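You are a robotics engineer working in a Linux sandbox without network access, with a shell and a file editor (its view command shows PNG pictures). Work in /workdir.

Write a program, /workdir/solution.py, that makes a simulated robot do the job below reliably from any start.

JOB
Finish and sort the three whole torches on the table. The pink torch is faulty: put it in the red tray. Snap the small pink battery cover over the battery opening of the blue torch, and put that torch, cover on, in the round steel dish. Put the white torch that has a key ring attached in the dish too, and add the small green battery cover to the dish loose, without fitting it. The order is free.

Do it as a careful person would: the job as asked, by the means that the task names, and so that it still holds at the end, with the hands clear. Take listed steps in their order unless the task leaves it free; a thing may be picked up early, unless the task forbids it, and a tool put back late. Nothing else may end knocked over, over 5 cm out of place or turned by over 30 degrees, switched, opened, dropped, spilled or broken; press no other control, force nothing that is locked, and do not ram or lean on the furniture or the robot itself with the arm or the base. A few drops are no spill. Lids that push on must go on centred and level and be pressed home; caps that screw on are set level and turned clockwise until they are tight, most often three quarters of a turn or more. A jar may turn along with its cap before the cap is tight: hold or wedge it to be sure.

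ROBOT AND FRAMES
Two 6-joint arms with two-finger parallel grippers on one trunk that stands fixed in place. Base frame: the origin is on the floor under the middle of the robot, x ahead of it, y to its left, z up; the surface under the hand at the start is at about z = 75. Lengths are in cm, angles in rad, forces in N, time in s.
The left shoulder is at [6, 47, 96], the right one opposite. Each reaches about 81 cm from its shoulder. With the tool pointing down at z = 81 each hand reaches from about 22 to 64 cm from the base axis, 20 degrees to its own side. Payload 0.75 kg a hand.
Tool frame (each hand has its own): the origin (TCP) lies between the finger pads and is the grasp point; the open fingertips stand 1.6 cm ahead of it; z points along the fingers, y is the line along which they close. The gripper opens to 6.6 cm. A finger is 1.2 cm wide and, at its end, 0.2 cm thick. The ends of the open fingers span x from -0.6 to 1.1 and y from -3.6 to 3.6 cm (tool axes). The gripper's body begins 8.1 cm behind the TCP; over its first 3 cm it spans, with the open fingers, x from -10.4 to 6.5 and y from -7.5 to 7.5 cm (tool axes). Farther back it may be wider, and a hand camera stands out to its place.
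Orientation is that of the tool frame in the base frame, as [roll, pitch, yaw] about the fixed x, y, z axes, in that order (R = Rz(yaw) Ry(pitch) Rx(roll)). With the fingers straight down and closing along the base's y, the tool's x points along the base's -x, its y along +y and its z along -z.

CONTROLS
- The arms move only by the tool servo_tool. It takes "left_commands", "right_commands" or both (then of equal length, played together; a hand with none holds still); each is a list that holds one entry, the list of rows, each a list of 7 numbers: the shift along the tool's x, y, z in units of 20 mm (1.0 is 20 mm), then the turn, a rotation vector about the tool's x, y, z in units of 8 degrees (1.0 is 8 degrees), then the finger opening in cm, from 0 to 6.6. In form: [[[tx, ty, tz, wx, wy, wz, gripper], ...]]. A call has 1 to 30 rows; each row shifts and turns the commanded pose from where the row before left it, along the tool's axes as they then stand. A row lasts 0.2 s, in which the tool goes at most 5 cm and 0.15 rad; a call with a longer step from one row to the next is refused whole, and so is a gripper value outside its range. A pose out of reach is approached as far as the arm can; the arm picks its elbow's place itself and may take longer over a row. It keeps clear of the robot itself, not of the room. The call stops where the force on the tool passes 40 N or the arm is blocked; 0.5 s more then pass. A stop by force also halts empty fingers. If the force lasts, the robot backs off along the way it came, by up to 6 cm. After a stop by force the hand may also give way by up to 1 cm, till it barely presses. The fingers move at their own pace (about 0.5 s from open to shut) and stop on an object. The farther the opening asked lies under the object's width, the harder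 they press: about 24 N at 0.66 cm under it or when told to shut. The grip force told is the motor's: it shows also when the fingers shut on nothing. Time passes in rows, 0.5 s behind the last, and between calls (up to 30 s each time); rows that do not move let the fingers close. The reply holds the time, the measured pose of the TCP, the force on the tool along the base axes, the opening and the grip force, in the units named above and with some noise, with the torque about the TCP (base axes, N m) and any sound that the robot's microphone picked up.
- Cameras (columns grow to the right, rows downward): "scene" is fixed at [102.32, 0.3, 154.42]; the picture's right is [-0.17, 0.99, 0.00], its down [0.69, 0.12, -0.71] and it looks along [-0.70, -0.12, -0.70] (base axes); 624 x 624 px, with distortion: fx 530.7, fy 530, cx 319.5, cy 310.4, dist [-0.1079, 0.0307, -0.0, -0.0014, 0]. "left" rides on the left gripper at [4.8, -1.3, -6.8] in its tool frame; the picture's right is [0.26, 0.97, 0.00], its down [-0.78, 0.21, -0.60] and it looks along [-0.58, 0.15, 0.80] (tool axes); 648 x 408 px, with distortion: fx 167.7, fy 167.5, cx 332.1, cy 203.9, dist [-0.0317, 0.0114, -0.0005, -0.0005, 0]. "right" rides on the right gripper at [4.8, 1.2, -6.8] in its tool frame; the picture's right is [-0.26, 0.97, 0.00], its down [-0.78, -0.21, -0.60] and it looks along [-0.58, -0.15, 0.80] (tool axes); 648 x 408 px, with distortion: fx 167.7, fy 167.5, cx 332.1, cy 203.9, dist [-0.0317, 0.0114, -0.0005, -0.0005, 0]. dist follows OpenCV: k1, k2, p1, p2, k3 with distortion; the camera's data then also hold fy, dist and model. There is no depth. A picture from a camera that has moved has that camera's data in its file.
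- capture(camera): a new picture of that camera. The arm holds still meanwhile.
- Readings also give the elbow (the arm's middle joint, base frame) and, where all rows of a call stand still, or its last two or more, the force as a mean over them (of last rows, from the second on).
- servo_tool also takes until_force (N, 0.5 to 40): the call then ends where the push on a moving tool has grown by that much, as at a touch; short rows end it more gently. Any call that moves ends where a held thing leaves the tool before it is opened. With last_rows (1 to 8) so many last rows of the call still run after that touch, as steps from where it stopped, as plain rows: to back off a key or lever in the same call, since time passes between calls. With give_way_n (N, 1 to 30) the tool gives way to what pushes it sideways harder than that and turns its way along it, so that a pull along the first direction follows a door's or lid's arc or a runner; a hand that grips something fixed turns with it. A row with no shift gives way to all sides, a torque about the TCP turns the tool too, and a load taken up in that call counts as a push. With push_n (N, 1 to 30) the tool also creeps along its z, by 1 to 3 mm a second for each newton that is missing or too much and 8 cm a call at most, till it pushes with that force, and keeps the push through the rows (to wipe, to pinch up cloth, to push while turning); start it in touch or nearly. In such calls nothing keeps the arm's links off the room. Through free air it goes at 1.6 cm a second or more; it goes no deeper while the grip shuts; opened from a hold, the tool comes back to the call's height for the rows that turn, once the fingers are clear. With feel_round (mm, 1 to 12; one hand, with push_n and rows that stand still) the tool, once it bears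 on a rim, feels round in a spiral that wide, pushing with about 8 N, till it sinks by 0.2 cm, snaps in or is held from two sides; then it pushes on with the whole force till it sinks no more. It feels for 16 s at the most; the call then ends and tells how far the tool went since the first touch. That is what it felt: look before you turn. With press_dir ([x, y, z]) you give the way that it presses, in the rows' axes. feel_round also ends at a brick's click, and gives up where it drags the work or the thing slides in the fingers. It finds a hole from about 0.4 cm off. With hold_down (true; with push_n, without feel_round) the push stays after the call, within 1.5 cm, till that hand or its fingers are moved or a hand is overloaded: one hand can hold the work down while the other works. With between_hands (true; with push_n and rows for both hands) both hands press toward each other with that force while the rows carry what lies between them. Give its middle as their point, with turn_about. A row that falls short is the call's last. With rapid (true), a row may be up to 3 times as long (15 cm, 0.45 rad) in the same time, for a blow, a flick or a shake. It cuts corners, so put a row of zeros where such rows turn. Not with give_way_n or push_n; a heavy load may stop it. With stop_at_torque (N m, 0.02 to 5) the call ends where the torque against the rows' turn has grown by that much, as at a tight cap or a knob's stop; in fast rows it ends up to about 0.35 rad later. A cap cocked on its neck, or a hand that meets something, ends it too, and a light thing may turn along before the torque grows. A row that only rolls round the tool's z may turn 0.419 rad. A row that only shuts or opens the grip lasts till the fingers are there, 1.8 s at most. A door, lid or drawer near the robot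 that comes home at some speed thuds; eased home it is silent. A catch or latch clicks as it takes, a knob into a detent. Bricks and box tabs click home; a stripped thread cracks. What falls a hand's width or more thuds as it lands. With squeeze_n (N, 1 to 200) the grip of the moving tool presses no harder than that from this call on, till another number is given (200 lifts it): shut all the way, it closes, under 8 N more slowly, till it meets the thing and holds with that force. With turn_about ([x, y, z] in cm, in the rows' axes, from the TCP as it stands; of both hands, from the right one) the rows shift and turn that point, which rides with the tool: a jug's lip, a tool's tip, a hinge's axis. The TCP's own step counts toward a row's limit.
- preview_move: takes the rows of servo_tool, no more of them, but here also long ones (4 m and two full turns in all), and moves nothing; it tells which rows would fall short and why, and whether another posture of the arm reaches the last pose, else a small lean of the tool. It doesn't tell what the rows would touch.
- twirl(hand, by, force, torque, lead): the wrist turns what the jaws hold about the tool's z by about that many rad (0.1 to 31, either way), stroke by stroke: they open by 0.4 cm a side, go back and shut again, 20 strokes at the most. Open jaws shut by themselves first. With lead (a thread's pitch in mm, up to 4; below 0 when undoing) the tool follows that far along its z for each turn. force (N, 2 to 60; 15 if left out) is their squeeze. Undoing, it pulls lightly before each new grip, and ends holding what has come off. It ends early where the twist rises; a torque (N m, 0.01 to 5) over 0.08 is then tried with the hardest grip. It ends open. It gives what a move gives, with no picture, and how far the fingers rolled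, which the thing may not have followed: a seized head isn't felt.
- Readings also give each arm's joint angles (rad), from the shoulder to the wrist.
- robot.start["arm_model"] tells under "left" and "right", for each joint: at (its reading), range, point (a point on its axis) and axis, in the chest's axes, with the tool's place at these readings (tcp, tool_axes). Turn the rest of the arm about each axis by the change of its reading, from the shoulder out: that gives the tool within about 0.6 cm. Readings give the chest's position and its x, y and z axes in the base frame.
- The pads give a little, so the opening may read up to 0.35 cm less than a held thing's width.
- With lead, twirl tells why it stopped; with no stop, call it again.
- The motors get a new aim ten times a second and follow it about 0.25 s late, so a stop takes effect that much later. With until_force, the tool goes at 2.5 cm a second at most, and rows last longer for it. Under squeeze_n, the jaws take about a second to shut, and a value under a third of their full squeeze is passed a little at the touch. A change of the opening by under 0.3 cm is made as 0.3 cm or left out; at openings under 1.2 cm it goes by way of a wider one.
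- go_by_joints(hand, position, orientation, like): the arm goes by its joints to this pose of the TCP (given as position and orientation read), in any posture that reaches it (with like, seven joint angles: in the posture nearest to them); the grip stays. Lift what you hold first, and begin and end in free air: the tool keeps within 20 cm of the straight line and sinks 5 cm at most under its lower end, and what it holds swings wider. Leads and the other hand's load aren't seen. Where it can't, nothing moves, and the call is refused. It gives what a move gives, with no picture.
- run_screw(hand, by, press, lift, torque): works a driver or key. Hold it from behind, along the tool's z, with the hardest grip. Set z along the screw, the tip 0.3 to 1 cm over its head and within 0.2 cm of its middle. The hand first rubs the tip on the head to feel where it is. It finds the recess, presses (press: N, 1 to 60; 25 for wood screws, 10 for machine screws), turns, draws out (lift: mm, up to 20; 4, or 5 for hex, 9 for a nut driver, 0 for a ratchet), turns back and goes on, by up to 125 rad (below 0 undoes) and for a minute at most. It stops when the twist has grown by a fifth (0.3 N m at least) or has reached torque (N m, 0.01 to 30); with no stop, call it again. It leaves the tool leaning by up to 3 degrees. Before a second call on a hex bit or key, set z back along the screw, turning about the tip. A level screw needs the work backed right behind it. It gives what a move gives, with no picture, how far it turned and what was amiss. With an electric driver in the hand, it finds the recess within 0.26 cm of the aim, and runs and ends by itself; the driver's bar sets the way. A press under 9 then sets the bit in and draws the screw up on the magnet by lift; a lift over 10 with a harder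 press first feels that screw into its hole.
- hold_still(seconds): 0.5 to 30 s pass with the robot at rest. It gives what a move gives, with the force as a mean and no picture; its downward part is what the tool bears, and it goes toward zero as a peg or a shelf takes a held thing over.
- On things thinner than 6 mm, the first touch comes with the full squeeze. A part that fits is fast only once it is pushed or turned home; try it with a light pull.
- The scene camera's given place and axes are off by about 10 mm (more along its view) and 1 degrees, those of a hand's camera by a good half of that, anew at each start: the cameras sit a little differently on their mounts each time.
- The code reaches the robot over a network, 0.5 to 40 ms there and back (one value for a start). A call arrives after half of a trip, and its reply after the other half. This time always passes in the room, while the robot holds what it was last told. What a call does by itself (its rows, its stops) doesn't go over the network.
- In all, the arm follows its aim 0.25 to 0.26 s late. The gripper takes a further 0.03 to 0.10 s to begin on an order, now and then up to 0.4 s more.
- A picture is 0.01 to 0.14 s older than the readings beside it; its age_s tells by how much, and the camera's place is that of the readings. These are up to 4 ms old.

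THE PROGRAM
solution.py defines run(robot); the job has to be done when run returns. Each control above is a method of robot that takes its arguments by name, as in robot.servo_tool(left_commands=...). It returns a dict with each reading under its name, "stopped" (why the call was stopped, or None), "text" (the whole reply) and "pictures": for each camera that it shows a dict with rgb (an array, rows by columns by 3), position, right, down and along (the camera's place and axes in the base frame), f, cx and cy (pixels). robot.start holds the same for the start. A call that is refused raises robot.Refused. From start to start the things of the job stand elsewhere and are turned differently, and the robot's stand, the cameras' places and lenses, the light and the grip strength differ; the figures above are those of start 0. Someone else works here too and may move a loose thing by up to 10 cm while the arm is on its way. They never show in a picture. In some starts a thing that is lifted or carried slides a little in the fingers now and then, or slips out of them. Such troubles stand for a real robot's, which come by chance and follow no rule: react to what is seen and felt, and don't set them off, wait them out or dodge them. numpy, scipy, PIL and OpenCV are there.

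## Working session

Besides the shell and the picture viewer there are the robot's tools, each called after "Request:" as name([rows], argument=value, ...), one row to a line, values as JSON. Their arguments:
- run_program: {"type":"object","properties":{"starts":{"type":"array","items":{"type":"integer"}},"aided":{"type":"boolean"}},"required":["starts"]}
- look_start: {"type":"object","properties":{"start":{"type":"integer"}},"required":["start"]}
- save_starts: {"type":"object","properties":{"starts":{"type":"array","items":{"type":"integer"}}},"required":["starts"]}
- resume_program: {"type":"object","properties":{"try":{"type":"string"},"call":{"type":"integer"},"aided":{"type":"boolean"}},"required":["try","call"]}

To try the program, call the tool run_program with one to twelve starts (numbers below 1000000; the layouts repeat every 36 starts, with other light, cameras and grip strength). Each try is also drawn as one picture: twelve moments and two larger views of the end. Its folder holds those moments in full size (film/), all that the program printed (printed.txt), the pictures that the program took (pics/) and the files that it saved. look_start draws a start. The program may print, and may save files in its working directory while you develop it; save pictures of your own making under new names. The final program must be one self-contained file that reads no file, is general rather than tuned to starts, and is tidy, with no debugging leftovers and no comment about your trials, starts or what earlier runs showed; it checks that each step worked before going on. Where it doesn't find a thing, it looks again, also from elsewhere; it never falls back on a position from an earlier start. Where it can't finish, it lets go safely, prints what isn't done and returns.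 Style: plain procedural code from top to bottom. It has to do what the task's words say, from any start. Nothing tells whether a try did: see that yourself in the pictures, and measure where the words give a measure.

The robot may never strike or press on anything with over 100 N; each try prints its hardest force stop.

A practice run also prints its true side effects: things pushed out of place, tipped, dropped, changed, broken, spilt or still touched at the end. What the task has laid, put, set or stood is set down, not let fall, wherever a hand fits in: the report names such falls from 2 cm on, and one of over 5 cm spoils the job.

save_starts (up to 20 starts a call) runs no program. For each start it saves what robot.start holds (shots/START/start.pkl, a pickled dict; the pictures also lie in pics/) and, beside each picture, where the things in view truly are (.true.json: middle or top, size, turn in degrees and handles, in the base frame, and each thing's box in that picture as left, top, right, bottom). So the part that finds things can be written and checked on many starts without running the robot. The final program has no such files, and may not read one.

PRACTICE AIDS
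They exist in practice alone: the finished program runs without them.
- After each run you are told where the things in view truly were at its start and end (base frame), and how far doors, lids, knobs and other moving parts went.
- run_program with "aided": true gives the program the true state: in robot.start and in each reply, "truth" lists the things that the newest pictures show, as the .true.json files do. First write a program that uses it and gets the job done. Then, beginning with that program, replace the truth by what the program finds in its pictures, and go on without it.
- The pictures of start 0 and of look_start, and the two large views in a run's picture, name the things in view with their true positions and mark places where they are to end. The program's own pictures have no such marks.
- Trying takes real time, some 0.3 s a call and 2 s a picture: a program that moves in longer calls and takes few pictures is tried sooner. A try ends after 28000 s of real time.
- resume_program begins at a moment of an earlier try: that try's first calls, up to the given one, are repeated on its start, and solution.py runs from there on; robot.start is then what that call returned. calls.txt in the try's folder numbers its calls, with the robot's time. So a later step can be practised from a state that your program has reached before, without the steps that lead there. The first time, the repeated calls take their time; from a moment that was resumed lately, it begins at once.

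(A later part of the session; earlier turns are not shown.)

```bash
cd /workdir; ls; ls dev; wc -l dev/*.py; cat dev/job.py
```

```text
__pycache__
dev
dev_030
dev_050
dev_051
dev_064
dev_067
dev_070
dev_075
dev_076
final.sh
mk.sh
pics
runs
shots
solution.py
start0
tmp
act.py
arm.py
base.py
col.py
crop.py
e1.py
e10.py
e11.py
e12.py
e2.py
e3.py
e4.py
e5.py
e6.py
e7.py
e8.py
e9.py
find.py
fing.py
flip.py
geo.py
hg.py
hook.py
hook2.py
job.py
kin.py
models.py
mont.py
old.py
only.py
plan.py
queue.txt
reg.py
replay.txt
see.py
shape.py
spy.py
util.py
x1.py
x2.py
x3.py
x4.py
x5.py
x6.py
x7.py
x8.py
x9.py
   336 dev/act.py
   220 dev/arm.py
    42 dev/base.py
    44 dev/col.py
    10 dev/crop.py
    38 dev/e1.py
    57 dev/e10.py
    60 dev/e11.py
    24 dev/e12.py
    25 dev/e2.py
    29 dev/e3.py
    31 dev/e4.py
    13 dev/e5.py
    29 dev/e6.py
    61 dev/e7.py
    19 dev/e8.py
    20 dev/e9.py
   116 dev/find.py
    71 dev/fing.py
    13 dev/flip.py
   122 dev/geo.py
    21 dev/hg.py
    30 dev/hook.py
    25 dev/hook2.py
   289 dev/job.py
    40 dev/kin.py
    99 dev/models.py
    11 dev/mont.py
     6 dev/old.py
     1 dev/only.py
   194 dev/plan.py
   140 dev/reg.py
    79 dev/see.py
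    86 dev/shape.py
    78 dev/spy.py
    26 dev/util.py
    29 dev/x1.py
    27 dev/x2.py
    14 dev/x3.py
    21 dev/x4.py
     9 dev/x5.py
    11 dev/x6.py
     5 dev/x7.py
    23 dev/x8.py
    20 dev/x9.py
  2664 total


# ---------------------------------------------------------------- fitting the cover
# The right hand (the holder) keeps the torch standing on the table and watches; the left one (the placer)
# lays the cover on the opening, lets go of it and presses it home with its shut fingertips.

def cover_is_on(world):
    """The cover snaps as it goes home and pops as it comes off."""
    sounds = [word for line in world["sounds"] for word in line.replace(",", " ").split() if word in ("snap", "pop")]
    return sounds[-1:] == ["snap"]


def work_places(world):
    """Poses in which the torch can stand while one hand holds it and the other fetches and presses the cover."""
    placer = world["arms"][0]
    torch, cover = world["things"]["blue torch"], world["things"]["pink cover"]
    holding, placing = make_grip(torch, STANDING, FROM_TAIL[0]), make_grip(cover, cover["pose"], FROM_SQUARE_END[0])
    holder_points, placer_points = hand_points(holding["opening"]), hand_points(placing["opening"])
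    fetching = cKDTree(np.vstack([carry(backed(cover["pose"] @ placing["tool"], back), placer_points)
                                  for back in (0, HOVER)]))

    def working(pose, tree):
        held, pressed = pose @ holding["tool"], frame([-1, 0, -2.5]) @ pose @ SEAT @ placing["tool"]
        body = np.vstack([carry(pose, TORCH["skin"]), carry(held, holder_points)])
        cost = (pose_cost(placer, pressed, placer_points, tree) + 0.5 * crowding(tree, body, 2.0)
                + crowding(fetching, body, 4.0) + abs(heading(pose) - np.pi / 2)
                + 0.2 * max(pose[1, 3] + 5 - cover["pose"][1, 3], 0))
        return cost, [(placer, pose @ SEAT @ placing["tool"])]

    return table_places(world, torch, STANDING, np.radians([60, 75, 90, 105]), working)


def lens_places(world):
    """Poses in which the torch can stand on its lens and be taken by the holder, or at worst by the other hand."""
    return [(cost + extra, needs, pose) for arm, extra in zip(world["arms"], (8, 0))
            for cost, needs, pose in places_to_take(world, world["things"]["blue torch"], ON_LENS, arm, FROM_TAIL[0])]


def take_by_tail(world, holder):
    """Gets the blue torch into the holder's fingers with its opening free. Where the torch lies on its side
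    or points the wrong way for that, it is first stood on its lens."""
    torch = world["things"]["blue torch"]
    for _ in range(6):
        if torch["pose"] is None and not find(world, torch):
            return False
        if is_lying(torch["pose"]) or easiest_arm(world, torch, [holder], FROM_TAIL)[0] > 4:
            arm = bring_in_reach(world, torch, world["arms"], UPENDING,
                                 lambda rest: places_to_take(world, torch, rest, holder, FROM_TAIL[0]))
            if arm is not None and pick(world, arm, torch, UPENDING):
                set_down(world, arm, lens_places(world))
        elif pick(world, holder, torch, FROM_TAIL):
            view = measure_load(world, holder)[0]
            trace(" window", darkness(view, blueness(view), holder["load"]["pose"], [-1, 0, 1.53], [0.6, 0, 1.35]))
            if darkness(view, blueness(view), holder["load"]["pose"], [-1, 0, 1.53], [0.6, 0, 1.35]) > 0.18:
                return True
            holder["load"]["pose"] = holder["load"]["pose"] @ UPSIDE_DOWN        # the opening isn't on this side
            set_down(world, holder, lens_places(world))
    return False


def brace_torch(world, holder):
    """Takes the blue torch by its tail and presses it lightly onto the table at a good place to work."""
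    if not (take_by_tail(world, holder)
            and lower_onto(world, holder, place_on_table(world, holder, work_places(world)))):
        return False
    move(holder, raised(tool_pose(holder), -0.4))
    send(holder, [raised(holder["aim"], -0.4)] * 2)
    return measure_load(world, holder)[1] > 0.6 and still_holds(holder)


def cover_on_torch(holder, guess):
    """The cover's pose in the torch's frame as the holder's camera sees it, or None."""
    view = snap_view(holder)
    view["pose"] = inv(holder["load"]["pose"]) @ holder["mount"]
    pose, share = fit_pose(COVER, guess, view, pinkness, [0.4, 0.4, 0.005, 0.002, 0.002, 0.08], (8, 4, 2, 2))
    trace(" cover", round(share, 2), gap(SEAT, guess), gap(SEAT, pose))
    return pose if share > 0.3 else None


def lay_cover(world, holder, placer):
    """Lowers the held cover onto the opening and lets go of it there; returns its pose on the torch, or None."""
    torch = holder["load"]["thing"]["pose"]
    for height in (1.2, 0.6, 0.25, 0.15, 0.15, 0.15):
        goal = torch @ frame([0, 0, height]) @ SEAT @ inv(placer["load"]["pose"])
        if height > 1:
            settle(placer, goal, 0.1, 2)
            measure_load(world, placer, image=pinkness)
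        else:
            creep(placer, goal)
        if not (still_holds(placer) and still_holds(holder)):
            return None
        believed = inv(torch) @ tool_pose(placer) @ placer["load"]["pose"]
        seen = cover_on_torch(holder, believed)
        if seen is None:
            return None
        placer["drift"][:3] += torch[:3, :3] @ (seen[:3, 3] - believed[:3, 3])
        if height < 0.3 and np.linalg.norm(gap(SEAT, seen)[:2]) < 0.1:
            break
    send(placer, [raised(placer["aim"], -0.15), raised(placer["aim"], -0.3)])
    set_grip(placer, placer["opening"] + 0.6)
    placer["load"] = None
    settle(placer, raised(tool_pose(placer), 1.2), 0.5)
    return cover_on_torch(holder, frame([*seen[:2, 3], SEAT[2, 3]]))


def press_cover(world, holder, placer, seen):
    """Presses the loose cover over the torch's crest, with the fingertips a little apart so that it can't roll
    out from under them. Returns its pose on the torch afterwards, or None."""
    torch, facing = holder["load"]["thing"]["pose"], tool_pose(placer)[:3, :3]
    crest = carry(torch, [SEAT[0, 3] - 0.2, seen[1, 3] / 2, SEAT[2, 3] + COVER_TOP])
    touching = frame(crest - facing @ [-0.5, 0, TIP], facing)
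    settle(placer, raised(touching, 0.6))
    set_grip(placer, 0.7)
    creep(placer, raised(touching, 0.15))
    jacobian = forward(placer["chain"], placer["joints"])[1]
    down = jacobian @ (jacobian[2] / [1, 1, 1, 0.3, 0.3, 0.3])        # the step of the aim that pushes straight down
    down /= -down[2]
    lowest = placer["read"][2, 3] - 0.7
    for _ in range(26):
        through = send(placer, [nudged(placer["aim"], down * depth) for depth in (0.2, 0.4)])
        trace(" press", placer["force"][2], gap(touching, tool_pose(placer))[:3], holder["read"][:3, 3])
        if cover_is_on(world) or not through or placer["force"][2] > 26 or placer["read"][2, 3] < lowest:
            break
        if placer["force"][2] > 9:
            lowest = max(lowest, placer["read"][2, 3] - 0.25)
    settle(placer, raised(tool_pose(placer), 1.5), 0.5)
    return cover_on_torch(holder, seen)


def retake_cover(holder, placer, load, seen):
    """Takes the loose cover off the torch in the grip that laid it there; tells whether it is held."""
    tool = holder["load"]["thing"]["pose"] @ seen @ inv(load["pose"])
    set_grip(placer, load["width"] + 1)
    settle(placer, raised(tool, 0.8))
    creep(placer, tool)
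    set_grip(placer, 0, load["thing"]["squeeze"])
    placer["load"] = load
    settle(placer, raised(tool_pose(placer), 1.2), 0.5)
    return still_holds(placer)


def seat_cover(world, holder, placer):
    """Lays the held cover on the torch and presses it, anew while it lies askew or doesn't snap. One that has
    left the fingers early but caught in the opening is pressed as it lies."""
    load = placer["load"]
    for tries_left in (2, 1, 0):
        seen = lay_cover(world, holder, placer)
        if seen is not None and not cover_is_on(world):
            off = np.abs(gap(SEAT, seen) - [0.09, 0, 0, 0, 0, 0])
            if np.all(off[[0, 1, 5]] < [0.25, 0.17, 0.2]) or not tries_left:
                seen = press_cover(world, holder, placer, seen)
        if cover_is_on(world) or seen is None or not tries_left or not retake_cover(holder, placer, load, seen):
            break
    for _ in range(3):
        if cover_is_on(world) or placer["load"] or not still_holds(holder):
            return
        seen = cover_on_torch(holder, raised(SEAT, 0.15))
        if seen is None:
            return
        press_cover(world, holder, placer, seen)


def turn_over(world, cover):
    """Stands a cover that lies hollow side up on one end, a little past upright, and lets it tip over."""
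    arm = bring_in_reach(world, cover, world["arms"], OVERTURNING,
                         lambda rest: places_to_take(world, cover, rest, world["arms"][0], OVERTURNING[0]))
    if arm is not None and pick(world, arm, cover, OVERTURNING):
        if not is_hollow_up(cover["pose"]):
            return put_back(world, arm)
        set_down(world, arm, [place for rest in TIPPING for place in table_places(world, cover, rest, ALL_ROUND)])
        cover["pose"] = None


def ready_cover(world, placer):
    """Sees to it that the pink cover lies dome up where the placer can take it; tells whether it does."""
    cover = world["things"]["pink cover"]
    for _ in range(4):
        arm = bring_in_reach(world, cover, world["arms"], BY_THE_EDGES, lambda rest: table_places(world, cover, rest))
        if arm is None:
            return False
        if come_close(world, arm, cover, BY_THE_EDGES):
            withdraw(arm)
            if not is_hollow_up(cover["pose"]):
                arm = bring_in_reach(world, cover, [placer], FROM_SQUARE_END,
                                     lambda rest: places_to_take(world, cover, rest, placer, FROM_SQUARE_END[0]))
                return arm is not None
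            turn_over(world, cover)
    return False


def fit_cover(world):
    """One try at snapping the pink cover on. If it works, the holder is left with the torch in its fingers."""
    placer, holder = world["arms"]
    torch, cover = world["things"]["blue torch"], world["things"]["pink cover"]
    torch["shape"] = OPEN_TORCH
    if (ready_cover(world, placer) and brace_torch(world, holder)
            and pick(world, placer, cover, FROM_SQUARE_END) and not is_hollow_up(cover["pose"])
            and carry_over(placer, torch["pose"] @ frame([4, 0, 1.8]) @ SEAT @ inv(placer["load"]["pose"]))):
        measure_load(world, placer, image=pinkness)
        save(world, "ahead")  # trace
        seat_cover(world, holder, placer)
        cover["pose"] = None
    put_back(world, placer)
    park(placer)
    if cover_is_on(world):
        torch["shape"] = TORCH
    elif still_holds(holder) and carry_over(holder, frame([0, -15, 0]) @ tool_pose(holder)):
        if cover["pose"] is None:
            sight(world, scene_view(world), cover)
        set_down(world, holder, lens_places(world))


# ---------------------------------------------------------------- the job

def deliver(world, thing, vessel, aside):
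    """One try at bringing a thing into a vessel; tells whether it was let go there."""
    if vessel["pose"] is None and not find(world, vessel):
        return False
    arm = next((arm for arm in world["arms"] if arm["load"]), None)
    if arm is None:
        reaches = [np.linalg.norm(vessel["pose"][:2, 3] - shoulder(arm)) for arm in world["arms"]]
        arms = [arm for arm, reach in zip(world["arms"], reaches) if reach <= max(min(reaches), 65)]
        styles = BY_THE_EDGES if thing["flat"] else BY_THE_HEAD
        arm = bring_in_reach(world, thing, arms, styles, lambda rest: table_places(world, thing, rest))
        if arm is None or not pick(world, arm, thing, styles):
            return False
    return put_in(world, arm, vessel, aside)


def take_stock(world):
    """Frees and parks the hands, and looks anew for each thing whose place has changed in the scene picture."""
    for arm in world["arms"]:
        put_back(world, arm)
        park(arm)
    before, world["view"] = world["view"], scene_view(world)
    world.setdefault("first view", world["view"])
    for thing in world["things"].values():
        known = thing["pose"] is not None
        fitted = thing["name"] == "pink cover" and cover_is_on(world)
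        if fitted or known and not has_changed(before, world["view"], thing):
            continue
        if sight(world, world["view"], thing):
            if thing["vessel"] and not is_within(thing, thing["vessel"]):
                thing["vessel"] = None
        elif not (thing["vessel"] or known and "rim share" in thing and stands_there(world["view"], thing)):
            thing["pose"] = None


def sort_thing(world, thing, vessel, aside):
    """One try at a thing. It counts as in its vessel once something new shows there and the thing nowhere else."""
    needs_cover = thing["name"] == "blue torch"
    if needs_cover and not cover_is_on(world):
        fit_cover(world)
    ready = not needs_cover or cover_is_on(world)
    let_go_there = ready and deliver(world, thing, vessel, aside)
    before, left_at, thing["pose"] = world["view"], thing["pose"], None
    take_stock(world)
    if ready and vessel["pose"] is not None and has_changed(before, world["view"], vessel):
        if thing["pose"] is None and (let_go_there or not find(world, thing)):
            thing["pose"] = left_at if let_go_there else vessel["pose"]
            thing["vessel"] = vessel
        elif is_within(thing, vessel):
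            thing["vessel"] = vessel
    trace("SORTED", thing["name"], let_go_there, bool(thing["vessel"]))
    save(world, "after%d" % len(LOG))  # trace


def run(robot):
    """Gives each thing three tries, and comes back twice to whatever is left undone."""
    sounds = []
    world = {"robot": robot, "sounds": sounds, "things": make_things(), "view": None,
             "arms": [make_arm(robot, side, sounds) for side in ("left", "right")]}
    survey(world)
    take_stock(world)
    things = world["things"]
    goals = [(things["pink torch"], things["tray"], 0), (things["green cover"], things["dish"], 0),
             (things["white torch"], things["dish"], 1.8), (things["blue torch"], things["dish"], -2.0)]
    goals = [goal for goal in goals if goal[0]["name"] not in SKIP]  # trace
    for _ in range(3):
        for thing, vessel, aside in goals:
            for _ in range(3):
                if not thing["vessel"] or thing is things["blue torch"] and not cover_is_on(world):
                    thing["vessel"] = None
                    sort_thing(world, thing, vessel, aside)
    if not cover_is_on(world):
        print("Not done: the pink cover is not on the blue torch.")
    for thing, vessel, _ in goals:
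        if not thing["vessel"]:
            print(f"Not done: the {thing['name']} is not in the {vessel['name']}.")
```

```bash
cd /workdir; cat dev/act.py
```

```text
# ---------------------------------------------------------------- finding, taking and setting down

def is_look_alike(world, view, thing, pose, merit):
    """Whether a sighting is rather another thing of the job, something that lay there while the thing was
    known to be elsewhere, or something that has twice been ruled out."""
    for other in world["things"].values():
        if other is not thing and other["pose"] is not None and "flat" in other and "flat" in thing:
            if other["length"] >= thing["length"] and distance(other["pose"], pose) < 2.2:
                return other["colour"] == thing["colour"] or thing["colour"] == "white"
    if view.get("fixed") and thing["origin"] is not None and distance(thing["origin"], pose) > 4:
        if not has_changed(world["first view"], view, dict(thing, pose=pose)):
            return True
    return sum(distance(place, pose) < 2 and merit < most + 0.08 for most, place in thing["misses"]) >= 2


def sight(world, view, thing, middle=(46, -5), reach=(29, 49), leeway=0.0):
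    """Takes the thing's pose from a picture; tells whether it was there."""
    found = search(view, thing, middle, reach)
    trace("  sight", thing["name"], *[(round(merit, 2), pose if k == 0 else pose[:2, 3]) for k, (merit, pose) in enumerate(found)])
    for merit, pose in found:
        if merit > thing["merit"] - leeway and not is_look_alike(world, view, thing, pose, merit):
            thing["pose"] = pose
            thing["misses"] += 2 * [other for other in found if other[0] < merit - 0.08]
            return True
    return False


def find(world, thing):
    """Looks for a thing all over the table: with the scene camera, then with the hands from several places.
    For a cover, which a vessel's rim can half hide, a poor sighting will do in the end."""
    free, glimpses = [arm for arm in world["arms"] if not arm["load"]], []
    for arm in free:
        park(arm)
    if sight(world, scene_view(world), thing):
        return True
    for arm in free:
        side = 1 if arm["side"] == "left" else -1
        for x, y in ((30, 26), (48, 22), (48, 4), (30, 6)):
            move(arm, hand([x, y * side, 98], -0.5 * side))
            glimpses.append((look(world, arm), thing, (x + 6, (y - 3) * side), 17))
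            if sight(world, *glimpses[-1]):
                park(arm)
                return True
        park(arm)
    if thing.get("flat") and any(sight(world, *glimpse, leeway=0.1) for glimpse in glimpses):
        return True
    thing["pose"], thing["misses"] = None, [miss for miss in thing["misses"] if miss[0] < 1]
    return False


def confirm(world, arm, thing):
    """Measures a thing from close above; forgets its pose if it isn't where it was thought to be."""
    view = look(world, arm)
    if is_on_lens(thing["pose"]):
        pose, merit = refit(view, thing, thing["pose"])
        found = merit > 0.42
    else:
        rests = [rest_of(thing, thing["pose"])] if thing["flat"] else thing["rests"]
        merit, pose = identify(view, dict(thing, rests=rests), thing["pose"][:2, 3])
        found = merit > 0.6
    trace("confirm", thing["name"], round(merit, 2), view["located"], pose)
    if not found:
        thing["misses"].append((1, thing["pose"]))
    thing["pose"] = pose if found else None
    return found


def withdraw(arm):
    """Backs the open fingers away from where they are."""
    now = tool_pose(arm)
    if not move(arm, backed(now, 4), raised(backed(now, 6), 3)):
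        move(arm, raised(tool_pose(arm), 8))


def still_holds(arm):
    """Whether the load is still between the fingers; if not, the hand is cleared and the thing counts as lost."""
    load = arm["load"]
    if load and arm["opening"] > 0.55 * load["width"]:
        load["thing"]["pose"] = tool_pose(arm) @ load["pose"]
        return True
    if load:
        trace("lost", load["thing"]["name"], arm["opening"])
        load["thing"]["pose"], arm["load"] = None, None
        set_grip(arm, load["width"] + 1.5)
        withdraw(arm)
    return False


def make_way(world, arm):
    """Parks the other hand, unless it holds something."""
    for other in world["arms"]:
        if other is not arm and not other["load"]:
            park(other)


def come_close(world, arm, thing, styles):
    """Brings the open fingers to just short of a thing in the best of the styles, looking at it again and again
    on the way. Returns that grip, or None."""
    make_way(world, arm)
    grip = None
    for glance in range(3):
        begun, grip = grip, best_grip(arm, thing, styles, obstacles(world, thing))[1]
        if grip is None:
            if begun:                               # seen from close by, the thing can't be had that way
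                thing["fumbles"].append((arm["side"], begun["style"]))
            else:
                thing["pose"] = None
            return None
        arm["grip"], hover = grip["opening"], backed(thing["pose"] @ grip["tool"], HOVER)
        if glance and np.linalg.norm(gap(tool_pose(arm), hover) * [1, 1, 1, 10, 10, 10]) < 2.5:
            break
        if not move(arm, hover):
            return fumble(arm, thing, grip)
        if not confirm(world, arm, thing):
            return None
    trace("pick", arm["side"], thing["name"], str(grip["style"]), round(grip["width"], 2))
    for back, least in ((3.5, 0.4), (0.9 if thing["flat"] else 0.4, 0.2)):
        through = settle(arm, backed(thing["pose"] @ grip["tool"], back), moves=2)
        view = look(world, arm)
        pose, share = refit(view, thing, thing["pose"])
        trace(" near", through, view["located"], round(share, 2), pose)
        pose = pose if share > 0.45 else thing["pose"]
        if not through or share < least or distance(pose, thing["pose"]) > 0.8:
            return fumble(arm, thing, grip)
        thing["pose"] = pose
    if thing["flat"]:
        rest = HOLLOW_UP if hollowness(view, pose) > 0.12 else DOME_UP
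        trace(" hollow", round(hollowness(view, pose), 3))
        if rest is not grip["rest"]:
            thing["pose"] = refit(view, thing, on_table(*pose[:2, 3], heading(pose)) @ rest)[0]
            grip = make_grip(thing, thing["pose"], grip["style"])
            trace(" other side", thing["pose"])
    return grip


def fumble(arm, thing, grip):
    """Gives up a grip that went wrong; the thing has to be looked for anew."""
    thing["pose"] = None
    thing["fumbles"].append((arm["side"], grip["style"]))
    set_grip(arm, grip["opening"])
    withdraw(arm)


def take_hold(arm, thing, grip):
    """Goes the last bit and shuts the fingers, which squares the thing up between them. For a cover the
    fingertips bear on the table, so as to get below its curve. Tells whether the thing is held."""
    tool = thing["pose"] @ grip["tool"]
    if thing["flat"]:
        through = settle(arm, raised(tool, 0.4), moves=2) and move(arm, raised(tool, -0.45))
    else:
        through = settle(arm, tool, 0.1)
    trace(" at", gap(tool_pose(arm), tool), arm["force"])
    slip = gap(inv(grip["tool"]), inv(tool_pose(arm)) @ thing["pose"]) * [1, 0, 1, 0, 1, 0]
    if through:
        set_grip(arm, 0, thing["squeeze"])
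    if through and thing["flat"] and arm["opening"] > grip["width"]:        # held back by their friction on the table
        trace(" held back", arm["opening"])
        relax(arm)
        set_grip(arm, 0, thing["squeeze"])
    trace(" shut", arm["opening"], round(grip["width"], 2), slip)
    if not through or abs(arm["opening"] + 0.15 - grip["width"]) > 0.15 + 0.25 * grip["width"]:
        fumble(arm, thing, grip)
        return False
    arm["load"] = dict(grip, thing=thing, pose=nudged(inv(grip["tool"]), slip), source=thing["pose"])
    thing["fumbles"], thing["origin"] = [], thing["pose"] if thing["origin"] is None else thing["origin"]
    return True


def pick(world, arm, thing, styles):
    """Takes a thing in the best of these styles; tells whether it is held."""
    grip = come_close(world, arm, thing, styles)
    return grip is not None and take_hold(arm, thing, grip)


def let_go(arm, room=0.9):
    """Opens the fingers by so much and backs them away."""
    set_grip(arm, arm["opening"] + room)
    arm["load"] = None
    withdraw(arm)


def measure_load(world, arm, image=None):
    """Looks, and finds how the load has slid, pivoted and rolled between the pads.
    Returns the picture, posed in the tool's frame, and the share of the load's outline found in it."""
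    load, view = arm["load"], dict(look(world, arm), pose=arm["mount"])
    axis = load["pose"][:3, 0] * [1, 0, 1] / np.linalg.norm(load["pose"][::2, 0])
    jaws = frame(load["pose"][:3, 3], np.column_stack([axis, [0, 1, 0], np.cross(axis, [0, 1, 0])]))
    shape, flat = load["thing"]["shape"], load["thing"]["flat"]
    roll = 0.15 if shape is OPEN_TORCH and load["rest"] is STANDING else 0.002
    pose, share = fit_pose(shape, inv(jaws) @ load["pose"], dict(view, pose=inv(jaws) @ arm["mount"]),
                           image or load["thing"]["image"],
                           [0.4, 0.03, 0.05 if flat else 0.25, roll, 0.02 if flat else 0.15, 0.004], (10, 5, 3, 2, 2))
    trace(" load", view["located"], round(share, 2), gap(np.eye(4), load["tool"] @ jaws @ pose))
    if share > 0.45:
        load["pose"] = jaws @ pose
    return view, share


def carry_over(arm, goal):
    """Lifts the load and carries it to above a tool pose; tells whether it got there in the fingers."""
    lifted = [raised(pose, max(TABLE + CARRY - lowest_point(arm["load"], pose), 0)) for pose in (tool_pose(arm), goal)]
    through = move(arm, *lifted)
    return still_holds(arm) and through


def lower_onto(world, arm, pose):
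    """Carries the load to a pose on the table and keeps hold of it; tells whether it got there."""
    if pose is None or not carry_over(arm, pose @ inv(arm["load"]["pose"])):
        return False
    for height in (1.0, 0.05):
        measure_load(world, arm)
        settle(arm, raised(pose @ inv(arm["load"]["pose"]), height), 0.1)
        if not still_holds(arm):
            return False
    return True


def set_down(world, arm, places):
    """Sets the load down at the best of some places, or else right below; tells whether that went as planned."""
    load = arm["load"]
    pose = place_on_table(world, arm, places)
    trace("set down", load["thing"]["name"], pose)
    planned = lower_onto(world, arm, pose)
    if arm["load"]:
        if not planned:
            move(arm, raised(tool_pose(arm), TABLE + 0.3 - lowest_point(load, tool_pose(arm))))
            load["thing"]["pose"] = None
        move(arm, raised(tool_pose(arm), -0.2))
        relax(arm)
        let_go(arm, 2.2)
    if planned and load["rest"] is STANDING and not is_on_lens(pose):
        load["thing"]["pose"] = None                # a torch doesn't keep its balance on its narrow side
    load["thing"]["misses"] = []
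    return planned


def put_back(world, arm):
    """Frees a hand, if possible where it took its load."""
    if still_holds(arm):
        load = arm["load"]
        set_down(world, arm, [(-5, [], load["source"])] + table_places(world, load["thing"], load["rest"]))


def easiest_arm(world, thing, arms, styles):
    """The cost of taking a thing where it is, and the arm that does it best."""
    tree = obstacles(world, thing)
    return min(((best_grip(arm, thing, styles, tree)[0], arm) for arm in arms), key=lambda pair: pair[0])


def draw_clear(world, cover):
    """Draws a cover away from a wall that leaves no room for a finger, or from the robot's body, with the
    fingertips pressed on its back. Tells whether that was the trouble."""
    tree, middle = obstacles(world, cover), cover["pose"][:3, 3]
    walls = [(tree.data[tree.query(middle + [0, 0, 2])[1], :2], 5), ([TRUNK_EDGE[0], middle[1]], 10.5),
             *((shoulder(arm), COLUMN + 12) for arm in world["arms"])]
    length, away = max(((room - np.linalg.norm(middle[:2] - wall), np.r_[middle[:2] - wall, 0])
                        for wall, room in walls), key=lambda pair: pair[0])
    away, points, options = away / np.linalg.norm(away), hand_points(0.7), []
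    for arm, swing, lean in product(world["arms"], (0, np.pi), (0, 0.2, 0.4)):
        tip = middle + (-0.5 if lean else 0.2) * away + [0, 0, COVER_TOP]          # leaning tips bear on one edge
        tool = backed(hand(tip, np.arctan2(away[1], away[0]) + swing, -lean * away[:2]), TIP)
        cost, needs = approach(arm, tool, points, tree)
        options.append((cost + pose_cost(arm, frame(length * away) @ tool, points, tree) + 10 * lean, needs))
    best = cheapest(options)
    if length < 1.5 or best is None:
        return False
    arm, tool = best[1][0]
    trace("draw", arm["side"], round(best[0], 1), round(length, 1), tool, away)
    make_way(world, arm)
    arm["grip"], cover["pose"] = 0.7, None
    for back in (HOVER, 3.5, 0.8):
        if not settle(arm, backed(tool, back), moves=2):
            break
        look(world, arm)
    else:
        pressing = raised(tool, -0.5)
        move(arm, tool, pressing, frame(length * away) @ pressing, step=0.5)
        trace(" drawn", gap(tool, tool_pose(arm)), arm["force"])
    withdraw(arm)
    return True


def bring_in_reach(world, thing, arms, styles, places):
    """Sees to it that one of these arms can take a thing in one of these styles: where that is awkward, it is
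    first moved to the best of places(its way of resting). Returns that arm, or None."""
    any_style = BY_THE_EDGES if thing["flat"] else BY_THE_HEAD
    for moved in range(4):
        if thing["pose"] is None and not find(world, thing):
            return None
        cost, arm = easiest_arm(world, thing, arms, styles)
        helping_cost, helper = easiest_arm(world, thing, world["arms"], any_style)
        trace("reach", thing["name"], round(cost, 1), round(helping_cost, 1))
        if thing["flat"] and helping_cost > 4 and moved < 2 and draw_clear(world, thing):
            continue
        if cost < min(helping_cost + 4 * (moved + 1), OUT_OF_REACH):
            return arm
        if not (pick(world, helper, thing, any_style) and set_down(world, helper, places(helper["load"]["rest"]))):
            return None
    return None


def put_in(world, arm, vessel, aside):
    """Sets the load down in a vessel, which is looked at again just before; tells whether it was let go there."""
    seen_at = None
    for _ in range(4):
        if vessel["pose"] is None and not find(world, vessel):
            return False
        goal = place_in_vessel(world, arm, vessel, aside)
        trace("put in", arm["load"]["thing"]["name"], goal)
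        if goal is None or not carry_over(arm, goal):
            return False
        if (stands_there(look(world, arm), vessel) or stands_there(scene_view(world), vessel)
                or seen_at is not None and distance(seen_at, vessel["pose"]) < 0.7):
            break
        seen_at, vessel["pose"] = vessel["pose"], None
        if not carry_over(arm, frame([*(MIDDLE - goal[:2, 3]), 0]) @ goal):
            return False
    else:
        return False
    move(arm, raised(goal, 3.8), raised(goal, 2.7))
    look(world, arm)
    lag = 0
    for height in (2.7, 2.1, 1.5, 1.0, 0.5, 0):
        move(arm, raised(goal, height))
        trace(" down", height, gap(tool_pose(arm), raised(goal, height)), arm["force"], arm["opening"])
        last_lag, lag = lag, tool_pose(arm)[2, 3] - goal[2, 3] - height
        if 0.2 < last_lag < lag - 0.25:             # the load has landed on something
            break
    if lag > 0.3:
        relax(arm)
    if not still_holds(arm):
        return False
    let_go(arm)
    return True
```

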